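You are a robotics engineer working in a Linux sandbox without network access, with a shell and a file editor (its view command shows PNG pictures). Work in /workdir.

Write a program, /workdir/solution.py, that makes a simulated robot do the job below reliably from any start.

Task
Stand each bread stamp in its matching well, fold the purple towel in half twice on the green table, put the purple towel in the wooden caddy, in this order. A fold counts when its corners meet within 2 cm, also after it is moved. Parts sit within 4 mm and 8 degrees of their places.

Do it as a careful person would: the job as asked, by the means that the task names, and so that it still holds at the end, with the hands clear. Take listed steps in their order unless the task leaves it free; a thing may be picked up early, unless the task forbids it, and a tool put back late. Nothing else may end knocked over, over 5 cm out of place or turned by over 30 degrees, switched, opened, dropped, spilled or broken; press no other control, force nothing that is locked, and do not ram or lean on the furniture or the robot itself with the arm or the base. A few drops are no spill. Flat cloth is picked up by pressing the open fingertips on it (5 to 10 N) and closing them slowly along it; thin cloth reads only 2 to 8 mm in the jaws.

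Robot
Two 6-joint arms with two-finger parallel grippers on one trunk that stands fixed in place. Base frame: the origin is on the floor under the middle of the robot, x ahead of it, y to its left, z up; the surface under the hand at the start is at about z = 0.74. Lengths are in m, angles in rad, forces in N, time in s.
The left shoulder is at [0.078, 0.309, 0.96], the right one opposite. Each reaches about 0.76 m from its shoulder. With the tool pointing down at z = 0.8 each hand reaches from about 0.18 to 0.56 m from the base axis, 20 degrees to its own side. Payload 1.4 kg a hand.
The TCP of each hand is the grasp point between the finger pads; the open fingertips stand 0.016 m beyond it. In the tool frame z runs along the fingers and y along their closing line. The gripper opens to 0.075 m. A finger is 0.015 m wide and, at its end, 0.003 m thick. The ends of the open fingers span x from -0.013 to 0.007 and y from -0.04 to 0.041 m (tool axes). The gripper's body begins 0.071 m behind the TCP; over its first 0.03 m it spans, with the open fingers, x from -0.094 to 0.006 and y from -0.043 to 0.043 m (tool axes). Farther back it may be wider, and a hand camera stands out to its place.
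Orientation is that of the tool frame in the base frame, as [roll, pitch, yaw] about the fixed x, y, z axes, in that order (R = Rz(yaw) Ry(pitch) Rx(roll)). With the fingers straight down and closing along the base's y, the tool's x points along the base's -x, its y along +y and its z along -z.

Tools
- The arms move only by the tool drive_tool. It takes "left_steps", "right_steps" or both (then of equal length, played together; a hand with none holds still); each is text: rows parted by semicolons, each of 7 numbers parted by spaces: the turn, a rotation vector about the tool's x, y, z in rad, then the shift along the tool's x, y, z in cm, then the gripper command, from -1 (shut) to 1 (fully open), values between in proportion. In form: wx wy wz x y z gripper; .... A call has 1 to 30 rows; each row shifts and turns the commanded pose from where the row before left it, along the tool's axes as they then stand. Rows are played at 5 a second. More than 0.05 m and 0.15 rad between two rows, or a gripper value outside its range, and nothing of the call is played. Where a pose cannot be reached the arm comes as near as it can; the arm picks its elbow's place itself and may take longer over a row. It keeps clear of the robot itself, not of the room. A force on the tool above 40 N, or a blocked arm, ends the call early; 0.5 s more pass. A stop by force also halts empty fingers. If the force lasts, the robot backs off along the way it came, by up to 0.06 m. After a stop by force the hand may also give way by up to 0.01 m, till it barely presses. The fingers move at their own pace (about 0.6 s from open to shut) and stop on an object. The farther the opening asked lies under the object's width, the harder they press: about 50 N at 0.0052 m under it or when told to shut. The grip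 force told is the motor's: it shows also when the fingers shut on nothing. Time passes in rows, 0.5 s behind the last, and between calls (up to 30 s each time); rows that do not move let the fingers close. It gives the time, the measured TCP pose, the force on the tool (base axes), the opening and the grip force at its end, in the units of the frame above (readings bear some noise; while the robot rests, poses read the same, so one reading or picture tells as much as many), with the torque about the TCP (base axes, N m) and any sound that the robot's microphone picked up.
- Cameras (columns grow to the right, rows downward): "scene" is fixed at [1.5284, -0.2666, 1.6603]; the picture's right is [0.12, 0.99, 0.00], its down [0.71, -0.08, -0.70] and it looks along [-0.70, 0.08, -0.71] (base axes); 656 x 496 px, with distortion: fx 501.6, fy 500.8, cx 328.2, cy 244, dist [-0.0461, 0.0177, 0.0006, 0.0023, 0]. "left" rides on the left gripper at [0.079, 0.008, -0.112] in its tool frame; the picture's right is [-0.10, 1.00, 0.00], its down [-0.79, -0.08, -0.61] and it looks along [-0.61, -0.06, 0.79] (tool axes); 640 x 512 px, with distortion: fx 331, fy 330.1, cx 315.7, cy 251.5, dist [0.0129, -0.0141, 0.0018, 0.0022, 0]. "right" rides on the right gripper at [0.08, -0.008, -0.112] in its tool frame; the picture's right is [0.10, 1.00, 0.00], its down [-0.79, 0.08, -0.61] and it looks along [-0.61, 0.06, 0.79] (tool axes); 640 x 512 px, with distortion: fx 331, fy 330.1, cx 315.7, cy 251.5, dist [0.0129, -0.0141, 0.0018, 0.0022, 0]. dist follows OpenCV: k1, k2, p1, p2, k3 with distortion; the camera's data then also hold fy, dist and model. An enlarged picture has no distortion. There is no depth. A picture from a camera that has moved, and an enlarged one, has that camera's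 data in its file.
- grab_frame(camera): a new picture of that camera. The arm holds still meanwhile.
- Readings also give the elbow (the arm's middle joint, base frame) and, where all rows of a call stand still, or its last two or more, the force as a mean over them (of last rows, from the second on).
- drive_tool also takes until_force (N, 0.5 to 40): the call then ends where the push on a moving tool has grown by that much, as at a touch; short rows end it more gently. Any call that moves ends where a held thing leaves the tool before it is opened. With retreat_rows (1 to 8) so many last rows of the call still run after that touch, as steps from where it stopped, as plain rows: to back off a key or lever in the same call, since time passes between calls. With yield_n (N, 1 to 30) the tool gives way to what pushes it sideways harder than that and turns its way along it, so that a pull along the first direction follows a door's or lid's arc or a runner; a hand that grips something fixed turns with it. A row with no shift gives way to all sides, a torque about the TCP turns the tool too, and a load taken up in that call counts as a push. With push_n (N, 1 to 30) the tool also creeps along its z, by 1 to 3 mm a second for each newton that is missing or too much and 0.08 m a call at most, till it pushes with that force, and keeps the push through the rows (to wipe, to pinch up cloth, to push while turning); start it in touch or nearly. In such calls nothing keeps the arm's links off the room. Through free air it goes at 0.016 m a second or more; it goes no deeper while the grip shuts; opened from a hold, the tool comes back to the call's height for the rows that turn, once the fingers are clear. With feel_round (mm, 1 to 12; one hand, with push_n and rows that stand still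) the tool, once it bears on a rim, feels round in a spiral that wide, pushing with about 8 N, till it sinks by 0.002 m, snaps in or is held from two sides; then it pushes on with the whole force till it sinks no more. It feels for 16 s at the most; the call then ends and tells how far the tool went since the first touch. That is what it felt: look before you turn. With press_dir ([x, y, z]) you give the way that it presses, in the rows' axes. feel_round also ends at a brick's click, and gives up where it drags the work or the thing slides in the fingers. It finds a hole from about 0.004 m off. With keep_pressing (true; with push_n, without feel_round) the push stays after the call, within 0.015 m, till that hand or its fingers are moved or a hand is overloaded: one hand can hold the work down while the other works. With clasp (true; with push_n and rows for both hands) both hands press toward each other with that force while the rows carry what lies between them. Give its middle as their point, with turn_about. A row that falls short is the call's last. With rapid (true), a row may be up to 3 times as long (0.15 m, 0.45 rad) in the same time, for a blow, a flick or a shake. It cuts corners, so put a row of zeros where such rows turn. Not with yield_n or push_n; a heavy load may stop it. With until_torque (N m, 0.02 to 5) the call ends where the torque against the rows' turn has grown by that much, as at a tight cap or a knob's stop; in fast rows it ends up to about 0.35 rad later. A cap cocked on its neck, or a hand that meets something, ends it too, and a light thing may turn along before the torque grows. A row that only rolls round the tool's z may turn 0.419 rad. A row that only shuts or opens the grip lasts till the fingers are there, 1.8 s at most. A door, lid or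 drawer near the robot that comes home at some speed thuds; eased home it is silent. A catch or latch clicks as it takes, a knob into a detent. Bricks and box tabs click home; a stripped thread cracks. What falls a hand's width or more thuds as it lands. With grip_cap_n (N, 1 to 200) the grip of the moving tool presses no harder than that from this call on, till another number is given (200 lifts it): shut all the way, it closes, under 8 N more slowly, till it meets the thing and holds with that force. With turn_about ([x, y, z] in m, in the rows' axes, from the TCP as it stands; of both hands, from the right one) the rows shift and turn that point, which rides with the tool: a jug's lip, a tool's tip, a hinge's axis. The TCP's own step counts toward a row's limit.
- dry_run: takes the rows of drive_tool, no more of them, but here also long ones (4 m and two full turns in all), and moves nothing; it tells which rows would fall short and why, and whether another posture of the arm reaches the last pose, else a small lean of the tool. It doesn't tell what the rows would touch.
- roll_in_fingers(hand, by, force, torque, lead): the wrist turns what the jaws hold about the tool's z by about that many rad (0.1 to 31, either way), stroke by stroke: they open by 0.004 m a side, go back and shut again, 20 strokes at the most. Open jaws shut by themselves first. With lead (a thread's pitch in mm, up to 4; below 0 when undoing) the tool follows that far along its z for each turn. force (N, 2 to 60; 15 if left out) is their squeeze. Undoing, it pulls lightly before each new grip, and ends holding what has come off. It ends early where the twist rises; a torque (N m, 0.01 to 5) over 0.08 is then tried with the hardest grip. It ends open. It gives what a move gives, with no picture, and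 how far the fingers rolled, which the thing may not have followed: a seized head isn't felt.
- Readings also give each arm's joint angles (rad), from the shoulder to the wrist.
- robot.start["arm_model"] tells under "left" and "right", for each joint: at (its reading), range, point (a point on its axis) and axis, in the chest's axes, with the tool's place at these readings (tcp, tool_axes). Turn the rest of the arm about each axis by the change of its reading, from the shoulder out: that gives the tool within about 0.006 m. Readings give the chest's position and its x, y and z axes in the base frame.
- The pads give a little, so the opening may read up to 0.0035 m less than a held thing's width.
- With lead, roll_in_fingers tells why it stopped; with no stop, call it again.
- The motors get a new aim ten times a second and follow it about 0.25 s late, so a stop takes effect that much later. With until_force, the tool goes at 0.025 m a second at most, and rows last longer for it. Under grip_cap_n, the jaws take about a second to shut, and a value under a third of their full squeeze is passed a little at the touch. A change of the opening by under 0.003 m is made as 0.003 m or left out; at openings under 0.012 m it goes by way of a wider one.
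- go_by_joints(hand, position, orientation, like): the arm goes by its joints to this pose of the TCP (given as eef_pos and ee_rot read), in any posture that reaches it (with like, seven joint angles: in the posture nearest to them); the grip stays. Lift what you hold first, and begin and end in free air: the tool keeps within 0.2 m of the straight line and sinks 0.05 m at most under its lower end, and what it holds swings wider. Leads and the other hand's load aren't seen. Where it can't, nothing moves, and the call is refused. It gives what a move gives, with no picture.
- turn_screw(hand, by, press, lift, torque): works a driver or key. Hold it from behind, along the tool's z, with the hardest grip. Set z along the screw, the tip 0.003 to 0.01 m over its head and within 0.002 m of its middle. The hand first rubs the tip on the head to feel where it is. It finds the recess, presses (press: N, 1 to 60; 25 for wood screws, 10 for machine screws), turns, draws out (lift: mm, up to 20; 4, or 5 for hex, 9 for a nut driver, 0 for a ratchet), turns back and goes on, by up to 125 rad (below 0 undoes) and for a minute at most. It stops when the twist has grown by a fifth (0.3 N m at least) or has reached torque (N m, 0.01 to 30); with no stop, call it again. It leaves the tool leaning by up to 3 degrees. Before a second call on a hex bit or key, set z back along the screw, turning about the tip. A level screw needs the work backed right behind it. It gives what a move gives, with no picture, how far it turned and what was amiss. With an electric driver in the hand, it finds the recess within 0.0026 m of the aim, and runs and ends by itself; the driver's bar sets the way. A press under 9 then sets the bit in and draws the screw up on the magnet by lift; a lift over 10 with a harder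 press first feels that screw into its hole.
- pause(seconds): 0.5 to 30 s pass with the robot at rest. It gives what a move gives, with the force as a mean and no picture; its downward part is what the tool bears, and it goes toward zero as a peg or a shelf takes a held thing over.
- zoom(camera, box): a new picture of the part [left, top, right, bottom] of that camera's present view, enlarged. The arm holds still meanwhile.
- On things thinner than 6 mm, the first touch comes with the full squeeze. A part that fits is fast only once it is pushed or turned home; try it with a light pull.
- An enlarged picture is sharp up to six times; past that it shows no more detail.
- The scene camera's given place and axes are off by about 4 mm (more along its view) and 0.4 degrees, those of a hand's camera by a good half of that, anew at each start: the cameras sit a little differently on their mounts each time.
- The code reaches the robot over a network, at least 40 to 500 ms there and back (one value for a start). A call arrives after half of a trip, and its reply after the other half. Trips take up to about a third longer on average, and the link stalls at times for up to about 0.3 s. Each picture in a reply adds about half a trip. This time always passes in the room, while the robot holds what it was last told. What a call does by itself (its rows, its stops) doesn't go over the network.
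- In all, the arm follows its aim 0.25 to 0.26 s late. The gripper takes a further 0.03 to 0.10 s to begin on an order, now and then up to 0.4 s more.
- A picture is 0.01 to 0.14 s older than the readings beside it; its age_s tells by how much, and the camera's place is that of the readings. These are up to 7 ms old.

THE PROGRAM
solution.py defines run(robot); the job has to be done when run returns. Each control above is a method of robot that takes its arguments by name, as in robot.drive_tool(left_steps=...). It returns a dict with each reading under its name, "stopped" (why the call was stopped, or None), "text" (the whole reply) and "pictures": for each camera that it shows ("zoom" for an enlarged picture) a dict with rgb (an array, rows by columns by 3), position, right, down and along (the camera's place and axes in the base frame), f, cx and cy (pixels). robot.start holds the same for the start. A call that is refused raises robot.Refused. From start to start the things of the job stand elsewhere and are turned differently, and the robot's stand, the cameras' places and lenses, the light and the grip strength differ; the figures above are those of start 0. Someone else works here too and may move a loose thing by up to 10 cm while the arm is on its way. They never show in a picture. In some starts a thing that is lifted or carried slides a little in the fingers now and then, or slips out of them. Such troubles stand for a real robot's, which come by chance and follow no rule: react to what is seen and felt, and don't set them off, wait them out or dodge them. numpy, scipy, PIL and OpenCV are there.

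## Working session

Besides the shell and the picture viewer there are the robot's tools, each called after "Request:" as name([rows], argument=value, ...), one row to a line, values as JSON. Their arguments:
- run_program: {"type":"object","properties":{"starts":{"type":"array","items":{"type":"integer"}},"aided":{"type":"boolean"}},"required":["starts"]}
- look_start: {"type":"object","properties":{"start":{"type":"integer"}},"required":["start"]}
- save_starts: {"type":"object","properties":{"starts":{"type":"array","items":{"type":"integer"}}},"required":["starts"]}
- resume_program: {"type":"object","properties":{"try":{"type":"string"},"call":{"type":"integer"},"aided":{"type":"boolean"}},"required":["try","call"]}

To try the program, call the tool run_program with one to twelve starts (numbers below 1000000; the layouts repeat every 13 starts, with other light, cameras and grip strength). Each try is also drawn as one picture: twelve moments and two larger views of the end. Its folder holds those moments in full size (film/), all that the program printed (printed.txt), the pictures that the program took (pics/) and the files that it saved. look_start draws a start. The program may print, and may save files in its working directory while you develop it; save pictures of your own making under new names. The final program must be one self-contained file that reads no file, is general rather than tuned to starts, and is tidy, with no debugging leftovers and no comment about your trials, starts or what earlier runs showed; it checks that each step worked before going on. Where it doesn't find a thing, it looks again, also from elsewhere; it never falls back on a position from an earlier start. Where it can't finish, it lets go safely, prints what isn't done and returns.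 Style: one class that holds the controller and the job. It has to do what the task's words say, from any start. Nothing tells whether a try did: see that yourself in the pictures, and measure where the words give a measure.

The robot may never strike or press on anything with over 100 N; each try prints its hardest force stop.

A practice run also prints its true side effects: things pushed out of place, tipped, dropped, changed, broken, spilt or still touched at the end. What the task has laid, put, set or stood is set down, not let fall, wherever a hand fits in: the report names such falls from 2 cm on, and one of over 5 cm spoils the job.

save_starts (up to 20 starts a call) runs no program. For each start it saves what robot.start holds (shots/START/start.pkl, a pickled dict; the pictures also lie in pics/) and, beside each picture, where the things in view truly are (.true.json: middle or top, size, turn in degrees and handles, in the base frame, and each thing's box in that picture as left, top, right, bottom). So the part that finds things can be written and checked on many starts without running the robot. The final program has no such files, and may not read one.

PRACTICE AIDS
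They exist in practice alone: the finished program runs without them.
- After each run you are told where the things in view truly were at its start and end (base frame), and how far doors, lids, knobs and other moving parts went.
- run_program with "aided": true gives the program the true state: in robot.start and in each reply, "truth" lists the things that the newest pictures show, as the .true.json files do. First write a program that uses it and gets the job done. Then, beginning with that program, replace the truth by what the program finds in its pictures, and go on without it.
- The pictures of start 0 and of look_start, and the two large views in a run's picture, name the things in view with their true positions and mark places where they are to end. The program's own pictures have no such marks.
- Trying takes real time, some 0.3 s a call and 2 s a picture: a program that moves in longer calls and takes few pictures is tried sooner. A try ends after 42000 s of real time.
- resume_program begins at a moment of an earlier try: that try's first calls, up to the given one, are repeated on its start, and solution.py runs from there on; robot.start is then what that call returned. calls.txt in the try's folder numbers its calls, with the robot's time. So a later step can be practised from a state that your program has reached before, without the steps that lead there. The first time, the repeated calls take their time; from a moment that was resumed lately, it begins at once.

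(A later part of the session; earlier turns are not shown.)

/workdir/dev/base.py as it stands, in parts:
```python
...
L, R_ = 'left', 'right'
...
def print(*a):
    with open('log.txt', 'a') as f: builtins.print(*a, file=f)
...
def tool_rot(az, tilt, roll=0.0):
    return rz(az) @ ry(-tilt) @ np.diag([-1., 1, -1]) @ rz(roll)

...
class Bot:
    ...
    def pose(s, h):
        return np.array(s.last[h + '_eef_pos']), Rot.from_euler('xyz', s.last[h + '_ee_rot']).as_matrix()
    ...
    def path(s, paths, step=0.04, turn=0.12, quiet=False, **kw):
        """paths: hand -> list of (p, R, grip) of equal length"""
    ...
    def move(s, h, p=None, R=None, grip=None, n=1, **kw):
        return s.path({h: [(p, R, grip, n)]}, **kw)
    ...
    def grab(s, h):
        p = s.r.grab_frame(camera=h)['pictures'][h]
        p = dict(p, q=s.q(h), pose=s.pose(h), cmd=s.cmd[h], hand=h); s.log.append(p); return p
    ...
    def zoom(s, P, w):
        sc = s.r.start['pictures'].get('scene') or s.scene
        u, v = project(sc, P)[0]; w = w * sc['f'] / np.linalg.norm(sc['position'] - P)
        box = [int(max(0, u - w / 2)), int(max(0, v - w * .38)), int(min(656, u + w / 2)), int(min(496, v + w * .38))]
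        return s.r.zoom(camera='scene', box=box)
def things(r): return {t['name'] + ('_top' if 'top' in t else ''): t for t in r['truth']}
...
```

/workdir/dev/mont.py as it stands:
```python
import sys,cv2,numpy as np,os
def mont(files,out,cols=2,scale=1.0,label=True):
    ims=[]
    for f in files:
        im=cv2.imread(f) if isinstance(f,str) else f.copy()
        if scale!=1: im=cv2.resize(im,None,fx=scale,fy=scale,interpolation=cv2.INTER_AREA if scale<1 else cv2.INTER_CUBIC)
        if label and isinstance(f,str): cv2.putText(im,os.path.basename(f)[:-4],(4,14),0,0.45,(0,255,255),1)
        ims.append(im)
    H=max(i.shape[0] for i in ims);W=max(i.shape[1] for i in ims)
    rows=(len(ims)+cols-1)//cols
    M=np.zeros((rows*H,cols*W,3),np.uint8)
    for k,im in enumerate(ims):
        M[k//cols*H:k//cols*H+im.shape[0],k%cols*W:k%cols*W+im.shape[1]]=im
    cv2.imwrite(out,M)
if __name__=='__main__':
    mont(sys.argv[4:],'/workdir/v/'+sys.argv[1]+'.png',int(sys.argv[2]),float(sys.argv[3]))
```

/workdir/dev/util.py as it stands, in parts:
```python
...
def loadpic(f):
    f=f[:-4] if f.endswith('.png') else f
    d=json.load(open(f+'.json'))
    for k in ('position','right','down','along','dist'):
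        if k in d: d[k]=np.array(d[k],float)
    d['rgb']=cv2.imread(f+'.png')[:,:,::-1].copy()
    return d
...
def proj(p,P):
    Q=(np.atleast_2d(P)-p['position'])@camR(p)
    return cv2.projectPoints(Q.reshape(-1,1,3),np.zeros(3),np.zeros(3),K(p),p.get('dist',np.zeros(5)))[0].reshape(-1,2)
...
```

View /workdir/v/a.png

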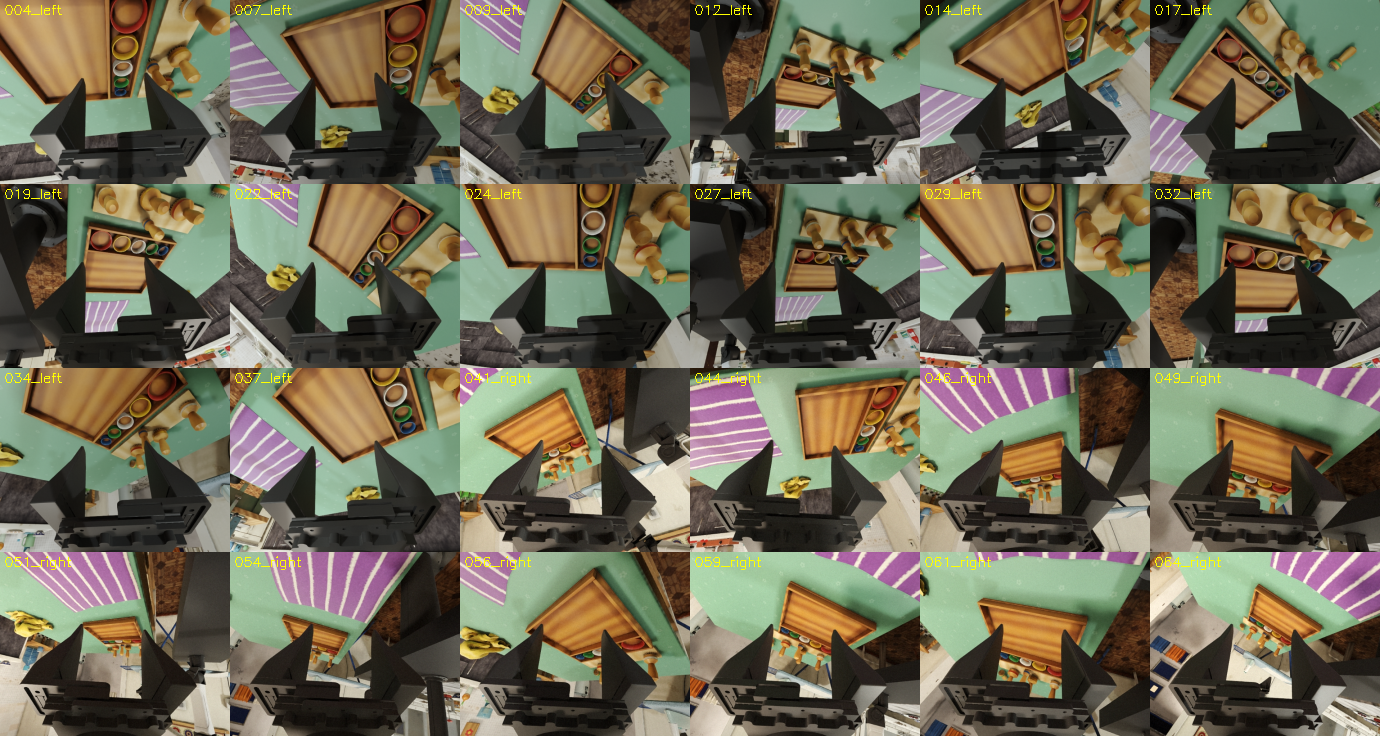

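```bash
cd /workdir/dev; cat > m2.py <<'EOF'
from util import *
from mont import mont
RX=np.array([-0.1005,-0.037,0.0195,0.0695,0.1135]);RD=np.array([61,54,47,41,35])/2000
def draw(p,c,im):
    def poly(P,col): cv2.polylines(im,[np.round(proj(p,P+c)*8).astype(np.int32)],True,col,1,cv2.LINE_AA,3)
    t=np.linspace(0,1,20)[:,None]
    def rect(x0,x1,y0,y1,z):
        C=np.array([[x0,y0,z],[x1,y0,z],[x1,y1,z],[x0,y1,z],[x0,y0,z]]);return np.vstack([C[i]+t*(C[i+1]-C[i]) for i in range(4)])
    poly(rect(-.144,.144,-.139,.139,.03),(255,0,255))
    a=np.linspace(0,2*np.pi,40)
    for x,r in zip(RX,RD): poly(np.c_[x+r*np.cos(a),0.099+r*np.sin(a),0.026+0*a],(0,255,255))
ims=[]
for s in (1,15,9):
    log,truth=pickle.load(open(f'../runs/006_start{s}/log.pkl','rb'))
    c=np.array([t for t in truth if t['name']=='wooden caddy'][0]['centre'])-[0,0,.015]
    pics=[p for p in log if p.get('hand') in('left','right')]
    for p in [pics[i] for i in (0,2,5,15)]:
        im=p['rgb'][:,:,::-1].copy();draw(p,c,im);ims.append(im[:400])
mont(ims,'../v/a.png',4,0.55)
EOF
python m2.py
```

```text
(no output)
```

View /workdir/v/a.png

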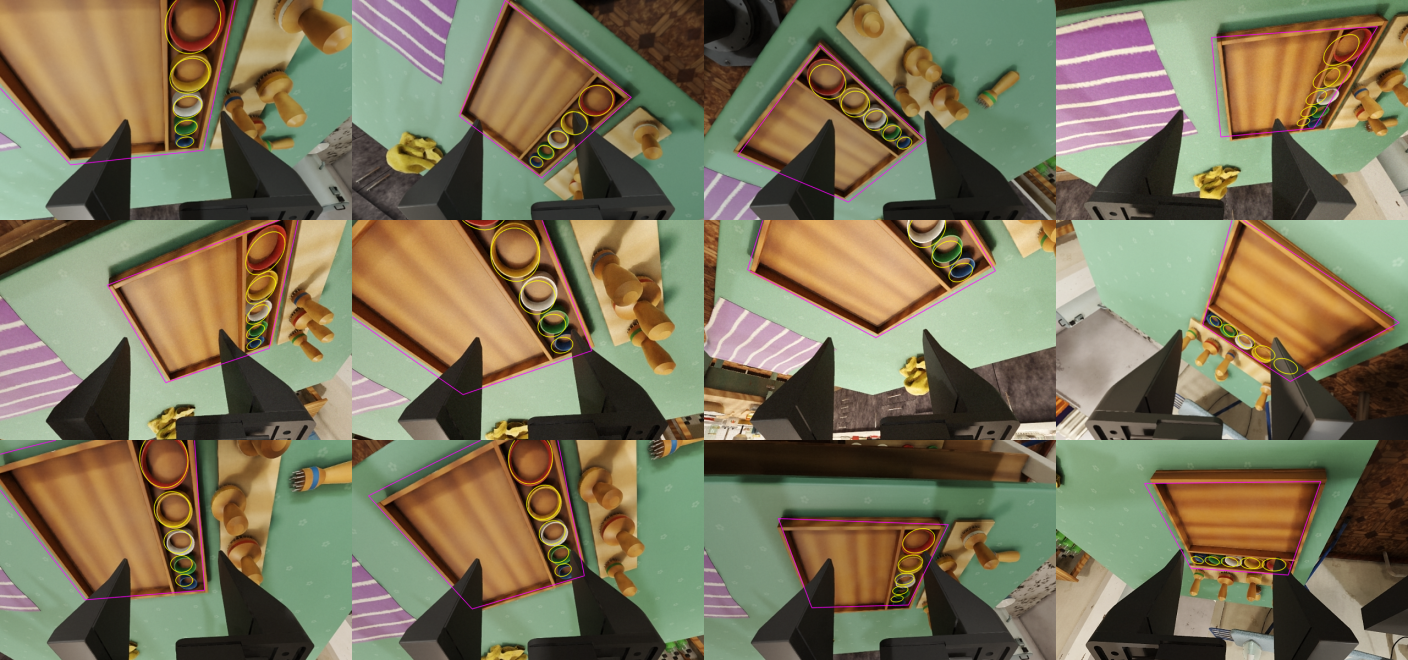

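```bash
cd /workdir/dev; cat > m3.py <<'EOF'
from util import *
from mont import mont
p=loadpic('../runs/003_start0/pics/001_zoom')
im=p['rgb'][:,:,::-1]
a=cv2.resize(im[55:155,435:600],None,fx=5,fy=5,interpolation=cv2.INTER_CUBIC)
b=cv2.resize(im[235:425,435:570],None,fx=2.63,fy=2.63,interpolation=cv2.INTER_CUBIC)
c=cv2.resize(im[160:330,360:460],None,fx=2.94,fy=2.94,interpolation=cv2.INTER_CUBIC)
cv2.imwrite('../v/a.png',np.hstack([x[:499] for x in (a,b,c)]))
P=np.array([0.314,0.441,0.757]);print(proj(p,P),p['f']/((P-p['position'])@p['along'])/1000,'px/mm')
EOF
python m3.py
```

```text
[[528.0151  91.5262]] 1.617210146330383 px/mm
```

View /workdir/v/a.png

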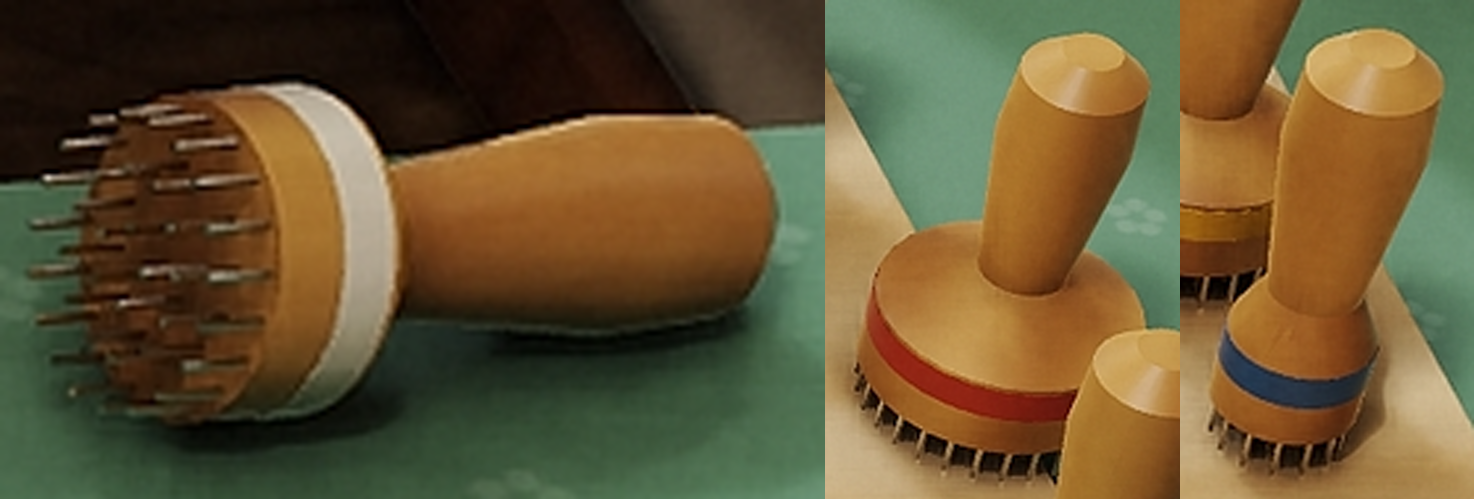

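```bash
cd /workdir/dev; cat > vis.py <<'EOF'
import numpy as np, cv2
from types import SimpleNamespace as NS
from scipy.spatial.transform import Rotation as Rot
from scipy.optimize import least_squares
from scipy.ndimage import map_coordinates
TABLE_Z=0.74
RED,YELLOW,WHITE,GREEN,BLUE,WOOD,TABLE,BOARD,GREY,PURPLE=range(10)
HEAD=np.array([54,47,40,34,28])/2000
G=dict(wx=.1435,wy=.1385,bx=.145,by=.14,bz=.008,wt=.006,wz=.03,div=.060,ry=.099,rz=.026,ro=.0035,rt=.0025,rb=.0015,fz=.008,
       x0=-.1005,x1=-.037,x2=.0195,x3=.0695,x4=.1135,
       z1=.010,z2=.019,z3=.025,z4=.026,z5=.034,r5=.009,z6=.070,r6=.013,z7=.087,r7=.0123,r8=.006,rh=0.)
def rotv(v): return cv2.Rodrigues(np.asarray(v,float))[0]
def rz(a): return rotv([0,0,a])
def view_of(p):
    K=np.array([[p['f'],0,p['cx']],[0,p.get('fy',p['f']),p['cy']],[0,0,1.]]);rgb=p['rgb']
    if 'dist' in p: rgb=cv2.undistort(rgb,K,np.array(p['dist'],float))
    A=np.stack([p['right'],p['down'],p['along']],1);u,_,vt=np.linalg.svd(A)
    v=NS(rgb=rgb,K=K,R=u@vt,t=np.array(p['position'],float))
    v.img=cv2.GaussianBlur(rgb.astype(np.float32),(0,0),0.7)
    v.prob=classify(v.img)
    return v
def classify(img):
    l=np.log(img+6);a=l[...,0]-l[...,1];b=l[...,2]-l[...,1]
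    C={RED:(1.3,0.0,.3,.2),YELLOW:(.25,-1.5,.12,.35),WHITE:(.04,-.08,.07,.1),GREEN:(-1.,-.8,.3,.25),BLUE:(-.6,.4,.3,.25),WOOD:(.5,-.65,.18,.25),TABLE:(-.3,-.2,.14,.12),BOARD:(.15,-.35,.07,.12),GREY:(.02,-.03,.08,.1),PURPLE:(.55,.6,.25,.25)}
    L=np.stack([-.5*((a-c[0])/c[2])**2-.5*((b-c[1])/c[3])**2 for c in (C[k] for k in range(10))])
    L[WHITE]-=np.clip((100-img[...,1])/15,0,6);L[GREY]-=np.clip((img[...,1]-90)/15,0,6)
    L=np.exp((L-L.max(0))*.5);return L/L.sum(0)
def project(v,P):
    q=(P-v.t)@v.R@v.K.T;return q[...,:2]/np.maximum(q[...,2:],1e-3)
def rays(v,uv):
    return np.concatenate([uv,np.ones_like(uv[...,:1])],-1)@np.linalg.inv(v.K).T@v.R.T
def lathe(x,y,prof,labels):
    return [(x,y,*prof[i],*prof[i+1],labels[i]) for i in range(len(labels))]
def caddy(R,t,g=G):
    g=NS(**g);cones=[]
    for k in range(5):
        r=HEAD[k];cones+=lathe(getattr(g,f'x{k}'),g.ry,[(r+g.ro,g.fz),(r+g.ro,g.rz),(r+g.rt,g.rz+1e-4),(r+g.rb,g.fz)],[k]*3)
    X,Y,T=g.wx,g.wy,g.wt
    boxes=[(-g.bx,-g.by,0,g.bx,g.by,g.fz)]+[(-X,y,g.fz,X,y+T,g.wz) for y in(-Y,g.div,Y-T)]+[(x,-Y,g.fz,x+T,Y,g.wz) for x in(-X,X-T)]
    return NS(R=R,t=t,cones=np.array(cones),boxes=np.c_[boxes,[WOOD]*6])
def board(R,t): return NS(R=R,t=t,cones=np.zeros((0,7)),boxes=np.array([[-.16,-.04,0,.16,.04,.01,BOARD]]))
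def stamp(k,R,t,g=G):
    g=NS(**g);r=HEAD[k]+g.rh
    prof=[(0,0),(r-.002,1e-4),(r-.002,g.z1-1e-4),(r,g.z1),(r,g.z2),(r,g.z3),(r,g.z4),(g.r5,g.z5),(g.r6,g.z6),(g.r7,g.z7),(g.r8,.092),(0,.0921)]
    return NS(R=R,t=t,cones=np.array(lathe(0,0,prof,[-1,-1,-1,WOOD,k]+[WOOD]*6)),boxes=np.zeros((0,7)),kind=k)
def cast(v,uv,bodies):
    d=rays(v,uv);depth=(TABLE_Z-v.t[2])/np.minimum(d[:,2],-1e-6);label=np.full(len(d),TABLE);who=np.full(len(d),-1)
    for i,b in enumerate(bodies):
        o=(v.t-b.t)@b.R;e=d@b.R;ex,ey,ez=e.T[:,:,None]
        x,y,r0,z0,r1,z1,lab=b.cones.T
        k=(r1-r0)/(z1-z0);ox,oy=o[0]-x,o[1]-y;r=r0+k*(o[2]-z0)
        A=ex*ex+ey*ey-(k*ez)**2;B=ox*ex+oy*ey-r*k*ez;D=B*B-A*(ox*ox+oy*oy-r*r)
        hits=[]
        for sg in(-1,1):
            s=(-B+sg*np.sqrt(np.abs(D)))/A;f=(o[2]+s*ez-z0)/(z1-z0)
            hits.append(np.where((D>0)&(f>=0)&(f<=1)&(s>0),s,np.inf))
        lo=(b.boxes[:,:3]-o)/e[:,None];hi=(b.boxes[:,3:6]-o)/e[:,None]
        near=np.minimum(lo,hi).max(2);far=np.maximum(lo,hi).min(2)
        hits=np.hstack([np.minimum(*hits),np.where((near<far)&(near>0),near,np.inf)])
        j=hits.argmin(1);s=hits[np.arange(len(j)),j];m=s<depth
        depth[m]=s[m];label[m]=np.r_[lab,b.boxes[:,6]][j[m]];who[m]=i
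    return depth,label,who
def outline(v,b,gap=5,n=None):
    o=(v.t-b.t)@b.R;P=[];T=[];step=gap*max(np.linalg.norm(o),.15)/v.K[0,0] if n is None else n
    def line(p,q):
        s=(np.arange(m:=max(1,int(np.linalg.norm(q-p)/step)))[:,None]+.5)/m;P.append(p+s*(q-p));T.append(np.tile(q-p,(m,1)))
    for x,y,r0,z0,r1,z1,lab in b.cones:
        for r,z in {(r0,z0),(r1,z1)} if z1<z0 else [(r0,z0)]:
            a=np.linspace(0,2*np.pi,int(2*np.pi*r/step),endpoint=False)
            P.append(np.c_[x+r*np.cos(a),y+r*np.sin(a),z+0*a]);T.append(np.c_[-np.sin(a),np.cos(a),0*a])
        c=(r0+(r1-r0)*(o[2]-z0)/(z1-z0))/np.hypot(o[0]-x,o[1]-y)
        if abs(c)<1 and abs(z1-z0)>.002:
            for a in np.arctan2(o[1]-y,o[0]-x)+np.array([1,-1])*np.arccos(c):
                line(np.array([x+r0*np.cos(a),y+r0*np.sin(a),z0]),np.array([x+r1*np.cos(a),y+r1*np.sin(a),z1]))
    for box in b.boxes:
        ends=box[:6].reshape(2,3)
        for ax in range(2):
            for i in range(4):
                p=np.array([ends[i//2,0],ends[i//2,1],ends[i%2,2]]);q=p.copy();p[ax],q[ax]=ends[:,ax];line(p,q)
    P=np.vstack(P);T=np.vstack(T);return P,T/np.linalg.norm(T,axis=1)[:,None]
def edges(v,bodies,i,gap=5):
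    b=bodies[i];P,T=outline(v,b,gap);W=P@b.R.T+b.t
    uv=project(v,W);n=(project(v,W+T@b.R.T*1e-4)-uv)@[[0,1],[-1,0]];n/=np.linalg.norm(n,axis=1)[:,None]+1e-12
    z=(W-v.t)@v.R[:,2];h,w=v.rgb.shape[:2]
    m=(uv>4).all(1)&(uv<[w-5,h-5]).all(1)&(z>.02);P,uv,n,z=P[m],uv[m],n[m],z[m]
    d,lab,who=[x.reshape(4,-1) for x in cast(v,np.vstack([uv+s*n for s in(-2,-.15,.15,2)]),bodies)]
    m=(lab[1]!=lab[2])&(lab[0]==lab[1])&(lab[2]==lab[3])&(lab.min(0)>=0)&(d[1:3].min(0)>z-.002-.004*(d[1:3].max(0)>z+.004))&((who[1]==i)|(who[2]==i))
    return NS(P=P[m],uv=uv[m],n=n[m],a=lab[1][m],b=lab[2][m],idx=np.where(m)[0])
def sample(img,uv):
    uv=uv.astype(np.float32);return cv2.remap(img,uv[...,0],uv[...,1],cv2.INTER_LINEAR,borderMode=cv2.BORDER_REPLICATE)
def probs(v,lab,uv):
    h,w=v.rgb.shape[:2];x=np.rint(uv[...,0]).astype(int);y=np.rint(uv[...,1]).astype(int)
    return v.prob[lab,y.clip(0,h-1),x.clip(0,w-1)]*((x>=0)&(x<w)&(y>=0)&(y<h))
def match(v,e,reach):
    s=np.arange(-reach-3,reach+3.01,.5);line=e.uv[:,None]+s[:,None]*e.n[:,None]
    pa=probs(v,e.a[:,None],line);pb=probs(v,e.b[:,None],line)
    fit=np.sqrt(np.maximum(pa[:,:-12],pa[:,2:-10])*np.maximum(pb[:,12:],pb[:,10:-2]))
    c=np.sqrt(sample(v.img,line)+4);g=c[:,7:-5]-c[:,5:-7];g=np.linalg.norm(g-.6*g.mean(2,keepdims=True),axis=2)
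    s=s[6:-6];j=(fit*np.sqrt(g)*(1-.3*(s/reach)**2)).argmax(1);r=np.arange(len(j))
    for _ in range(2):
        j=j.clip(1,len(s)-2);j=j+np.stack([g[r,j-1],g[r,j],g[r,j+1]]).argmax(0)-1
    j=j.clip(1,len(s)-2);l,m,u=g[r,j-1],g[r,j],g[r,j+1]
    off=s[j]+.5*np.clip(.5*(l-u)/np.minimum(l-2*m+u,-1e-6),-.5,.5)
    return e.uv+off[:,None]*e.n,np.clip((fit[r,j]-.15)/.4,0,1)
def best_shift(v,e,reach):
    best=(-1,)
    g=np.arange(-reach,reach+1,2);S=np.stack(np.meshgrid(g,g),-1).reshape(-1,1,2)
    k=slice(None,None,max(1,len(e.a)//200));uv,n,a,b=e.uv[k],e.n[k],e.a[k],e.b[k]
    sc=np.sqrt(probs(v,a,uv-4*n+S)*probs(v,b,uv+4*n+S)).mean(1)
    return S[sc.argmax(),0],sc.max()
def fit_view(v,bodies,reaches=(16,10,6,3,2),prior=(.02,.1),shift=36):
    R0,t0=v.R,v.t;x=np.zeros(6)
    def put(x): v.R=R0@rotv(x[:3]);v.t=t0+x[3:]
    if shift:
        s,_=best_shift(v,edges(v,bodies,0),shift);x[:2]=s[1]/v.K[0,0],-s[0]/v.K[0,0];put(x)
    for reach in reaches:
        e=edges(v,bodies,0);goal,w=match(v,e,reach);W=e.P@bodies[0].R.T+bodies[0].t
        def res(x):
            put(x);r=((project(v,W)-goal)*e.n).sum(1)
            c=max(.5,reach/4)
            return np.r_[w*np.sign(r)*c*np.sqrt(np.log1p((r/c)**2)),x[:3]/prior[1],x[3:]/prior[0]]
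        sol=least_squares(res,x,x_scale=.01,max_nfev=15);x=sol.x;put(x)
    r=((project(v,W)-goal)*e.n).sum(1);good=(w>.5)&(abs(r)<1)
    return NS(x=x,e=e,r=r,w=w,goal=goal,good=good,cov=np.linalg.inv(sol.jac.T@sol.jac))
EOF
cat > m4.py <<'EOF'
from util import *
from vis import *
from mont import mont
import time
def truth_bodies(truth):
    T={t['name']:t for t in truth if 'centre' in t}
    c=T['wooden caddy'];bd=T['stamp board']
    B=[caddy(rz(np.radians(c['yaw']-90)),np.array(c['centre'])-[0,0,.015]),board(rz(np.radians(bd['yaw']-90)),np.array(bd['centre'])-[0,0,.005])]
    for k,n in enumerate(('largest','large','medium','small','smallest')):
        s=T[n+' bread stamp']
        if s['tilt']==0: B.append(stamp(k,np.eye(3),np.array(s['centre'])-[0,0,.046]))
    return B
def show(v,f):
    im=v.rgb[:,:,::-1].copy()
    for u,g in zip(f.e.uv,f.good): cv2.circle(im,tuple(np.round(u*8).astype(int)),8,(255,255,0) if g else (255,0,255),-1,cv2.LINE_AA,3)
    return im
if __name__=='__main__':
  ims=[];out=[]
  for s in (1,15,9):
    log,truth=pickle.load(open(f'../runs/006_start{s}/log.pkl','rb'));B=truth_bodies(truth)
    for i,p in enumerate(log):
        if 'rgb' not in p: continue
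        t0=time.time();v=view_of(p);R0=v.R;f=fit_view(v,B)
        print(s,i,p['hand'],'dt',(f.x[3:]*1000).round(1),'dr',np.degrees(R0@f.x[:3]).round(2),'n',f.good.sum(),len(f.good),'rms %.2f'%f.r[f.good].std(),'sd',(np.sqrt(np.diag(f.cov))*1000).round(1),'%.1fs'%(time.time()-t0)) if s==1 else 0
        out.append((s,i,v.R,v.t,f.good.sum(),f.cov))
        if i in (1,2,5,17): ims.append(show(v,f)[:400,:640])
  pickle.dump(out,open('poses.pkl','wb'))
  mont(ims,'../v/a.png',4,0.55)
EOF
python m4.py
```

```text
1 0 zoom dt [-2.   2.8 -9.1] dr [-0.13 -0.13  0.24] n 489 735 rms 0.32 sd [0.8 0.9 0.5 0.7 1.2 1.2] 0.3s
1 1 zoom dt [-24.  -22.4  30.7] dr [-0.09 -1.66 -0.69] n 395 764 rms 0.42 sd [1.5 1.5 1.  1.2 2.1 2.6] 0.3s
1 2 left dt [ 1.5 -4.2 -0.1] dr [-0.54 -0.5   1.69] n 278 406 rms 0.44 sd [2.  1.5 1.6 0.4 0.6 0.6] 0.2s
1 3 left dt [-2.8 -9.   0.2] dr [ 0.97 -0.52  1.53] n 237 451 rms 0.41 sd [1.9 2.  1.5 0.4 0.8 0.4] 0.2s
1 4 left dt [-1.2 -8.9 -1.5] dr [ 0.78 -0.29  1.28] n 242 364 rms 0.42 sd [2.9 4.8 2.9 1.2 2.2 0.8] 0.2s
1 5 left dt [-6.9  7.7  2.8] dr [-0.35 -0.72  1.55] n 145 232 rms 0.35 sd [3.3 3.8 2.8 1.6 1.3 2.3] 0.1s
1 6 left dt [-2.1 -7.8 -3.9] dr [-0.   -0.83  1.29] n 211 347 rms 0.40 sd [2.  1.5 1.5 0.3 0.7 0.5] 0.2s
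1 7 left dt [ 0.1 -2.5 -0.4] dr [-0.21 -0.56  1.43] n 211 337 rms 0.49 sd [3.6 2.4 1.6 1.  1.  1.3] 0.2s
1 8 left dt [ 1.5  6.8 -7.6] dr [-1.98 -0.46  1.15] n 173 307 rms 0.46 sd [3.4 5.3 2.2 1.8 0.9 2.1] 0.2s
1 9 left dt [ 0.4 -6.   1.2] dr [0.36 0.14 1.23] n 235 354 rms 0.42 sd [2.8 3.3 2.1 1.3 1.1 0.9] 0.2s
1 10 left dt [-0.3 -3.4 -2.3] dr [-0.31 -0.38  1.54] n 224 346 rms 0.39 sd [2.3 2.3 1.6 0.7 0.8 0.6] 0.2s
1 11 left dt [-1.5  8.4  1. ] dr [-0.79 -0.2   1.15] n 163 250 rms 0.43 sd [3.  3.9 2.2 1.8 1.  1.9] 0.1s
1 12 left dt [-0.4 -3.2 -1.7] dr [-0.45 -0.36  1.55] n 225 344 rms 0.36 sd [2.3 1.8 1.5 0.6 0.5 0.7] 0.2s
1 13 left dt [3.9 5.6 3.7] dr [-1.21  0.58  0.71] n 170 404 rms 0.43 sd [2.1 2.9 2.  0.9 0.6 0.9] 0.2s
1 14 left dt [10.8 -9.8  0.2] dr [0.07 0.32 2.41] n 294 392 rms 0.44 sd [3.1 3.6 1.9 1.5 1.1 0.7] 0.2s
1 15 left dt [-3.3 -4.2 -2.4] dr [-0.01 -0.51  1.39] n 231 317 rms 0.36 sd [2.5 2.3 1.3 0.7 1.  0.5] 0.2s
1 16 right dt [-3.4 -5.1  2.4] dr [-0.78  3.36 -3.07] n 171 264 rms 0.35 sd [4.2 5.5 3.6 3.6 0.9 1.9] 0.1s
1 17 right dt [ 1.3  1.2 -5.1] dr [-0.06  1.35 -3.53] n 188 298 rms 0.43 sd [2.3 3.1 2.5 0.7 1.5 1.2] 0.2s
1 18 right dt [-6.7 -3.5 -4.4] dr [ 0.39  2.69 -3.52] n 129 246 rms 0.35 sd [6.8 6.5 2.2 3.4 1.5 4.4] 0.2s
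1 19 right dt [ -5.6 -12.3  -6.4] dr [ 0.13  2.76 -3.77] n 200 331 rms 0.39 sd [1.9 3.4 1.7 1.5 0.4 0.6] 0.2s
1 20 right dt [-13.4  -6.3   8. ] dr [ 1.73  2.54 -3.21] n 123 173 rms 0.39 sd [4.6 6.8 3.2 4.1 3.1 4.5] 0.1s
1 21 right dt [-7.9 -7.6 -6.5] dr [ 1.77  2.87 -3.62] n 128 185 rms 0.27 sd [2.7 4.6 3.5 3.  1.2 2.3] 0.1s
1 22 right dt [-3.2 -4.1 -2.2] dr [ 0.17  2.04 -3.21] n 208 334 rms 0.38 sd [3.  1.6 1.5 0.5 0.6 1.3] 0.2s
1 23 right dt [-5.9 -9.7 -9.3] dr [ 0.68  3.65 -2.97] n 188 268 rms 0.33 sd [2.7 2.8 2.2 1.7 0.5 1.1] 0.2s
1 24 right dt [-2.8 -9.1 -5.6] dr [ 0.38  2.57 -3.02] n 186 310 rms 0.35 sd [1.7 4.2 1.6 1.5 0.4 1.2] 0.2s
1 25 right dt [ -6.4  -8.5 -11.1] dr [ 1.74  3.93 -2.66] n 157 217 rms 0.33 sd [3.1 3.2 2.9 2.5 0.8 1.5] 0.1s
```

View /workdir/v/a.png

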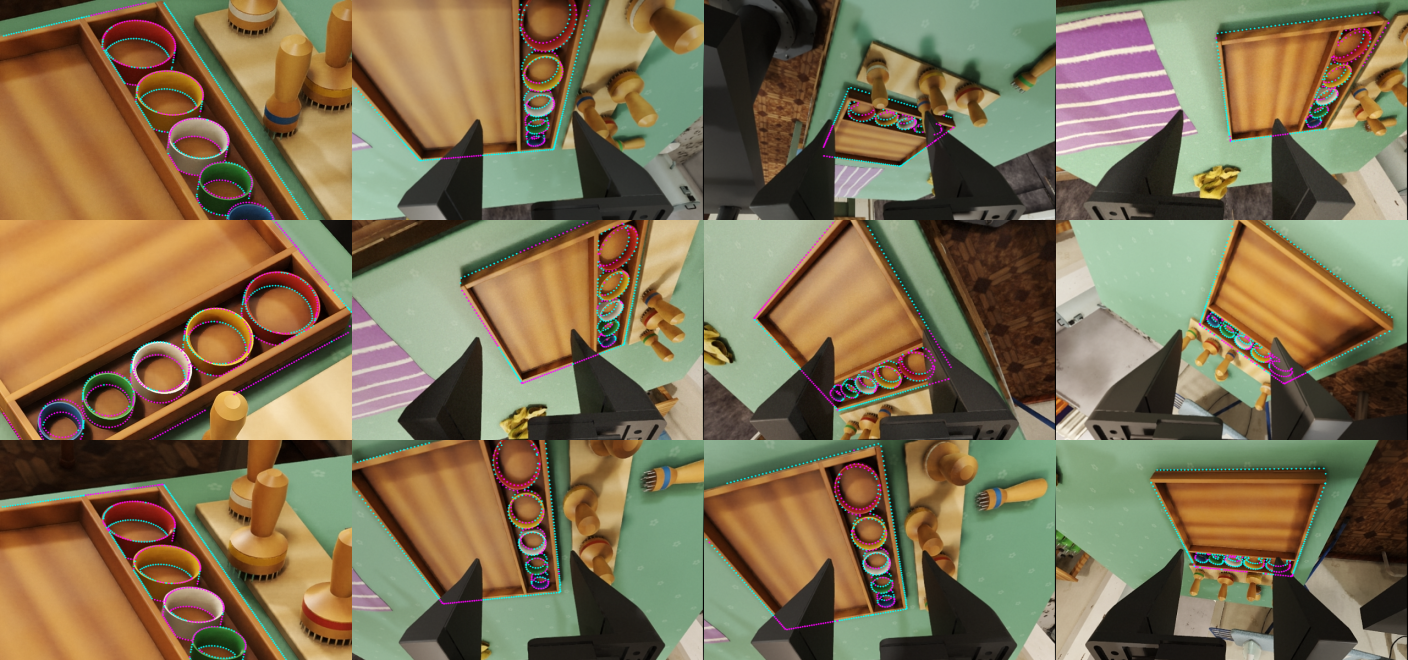

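```bash
cd /workdir; cat dev/base.py > solution.py; cat >> solution.py <<'EOF'

def run(robot):
    b = Bot(robot)
    c = np.array(things(robot.start)['wooden caddy']['centre'])
    for h in ('scene', L, R_): b.log.append(dict(robot.start['pictures'][h], hand=h, **({} if h == 'scene' else dict(q=b.q(h), pose=b.pose(h)))))
    b.path({L: [([0.25, 0.55, 1.05], tool_rot(0.3, 0.4), None)], R_: [([0.22, -0.3, 1.08], tool_rot(0, 0.4), None)]})
    for P, w in ((c + [0.04, 0.15, 0.02], 0.7), (c + [0.04, 0.27, 0.03], 0.45), (c + [0, -0.5, 0], 0.75)):
        b.log.append(dict(b.zoom(P, w)['pictures']['zoom'], hand='zoom'))
    for p, R in (([c[0] - 0.09, c[1] + 0.24, 0.97], tool_rot(0.0, 0.1)), ([c[0] + 0.08, c[1] + 0.17, 0.96], tool_rot(0, 0.35)), ([c[0] - 0.1, c[1] + 0.03, 0.93], tool_rot(0.7, 0.2))):
        b.move(L, p, R, step=0.048, turn=0.145); b.grab(L)
    pickle.dump((b.log, robot.start['truth']), open('log.pkl', 'wb'))
EOF
cd dev; cat > m5.py <<'EOF'
from m4 import *
poses={(s,i):(R,t,n) for s,i,R,t,n,c in pickle.load(open('poses.pkl','rb'))}
cols=[(0,0,255),(0,255,255),(255,255,255),(0,255,0),(255,80,0),(0,110,200),(150,190,100),(180,220,255)]
ims=[]
for s in (1,15,9):
  log,truth=pickle.load(open(f'../runs/006_start{s}/log.pkl','rb'));B=truth_bodies(truth)
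  for hand in ('zoom','left'):
    im=np.zeros((450,450,3),np.uint8);cv2.line(im,(200,0),(200,450),(60,60,60));cv2.line(im,(0,120),(450,120),(60,60,60))
    for i,p in enumerate(log):
        if p.get('hand')!=hand: continue
        v=view_of(p);v.R,v.t,n=poses[s,i]
        uv=np.random.rand(8000 if hand=='left' else 20000,2)*[630,200 if hand=='left' else 480]+4
        Ls=np.stack([cast(v,uv+d,B)[1] for d in([0,0],[3,0],[-3,0],[0,3],[0,-3])]);m=(Ls==Ls[0]).all(0)&(Ls[0]>=0)
        c=sample(v.img,uv[None])[0];l=np.log(c+6);a=l[:,0]-l[:,1];b=l[:,2]-l[:,1]
        for k in (6,5,7,0,1,2,3,4):
            j=np.where(m&(Ls[0]==k))[0][:(600 if hand=='zoom' else 100)]
            for x,y in zip(a[j],b[j]): cv2.circle(im,(int(200+x*130),int(120-y*130)),0,cols[k])
    ims.append(im)
mont(ims[::2]+ims[1::2],'../v/a.png',3,1)
EOF
python m5.py
```

```text
(no output)
```

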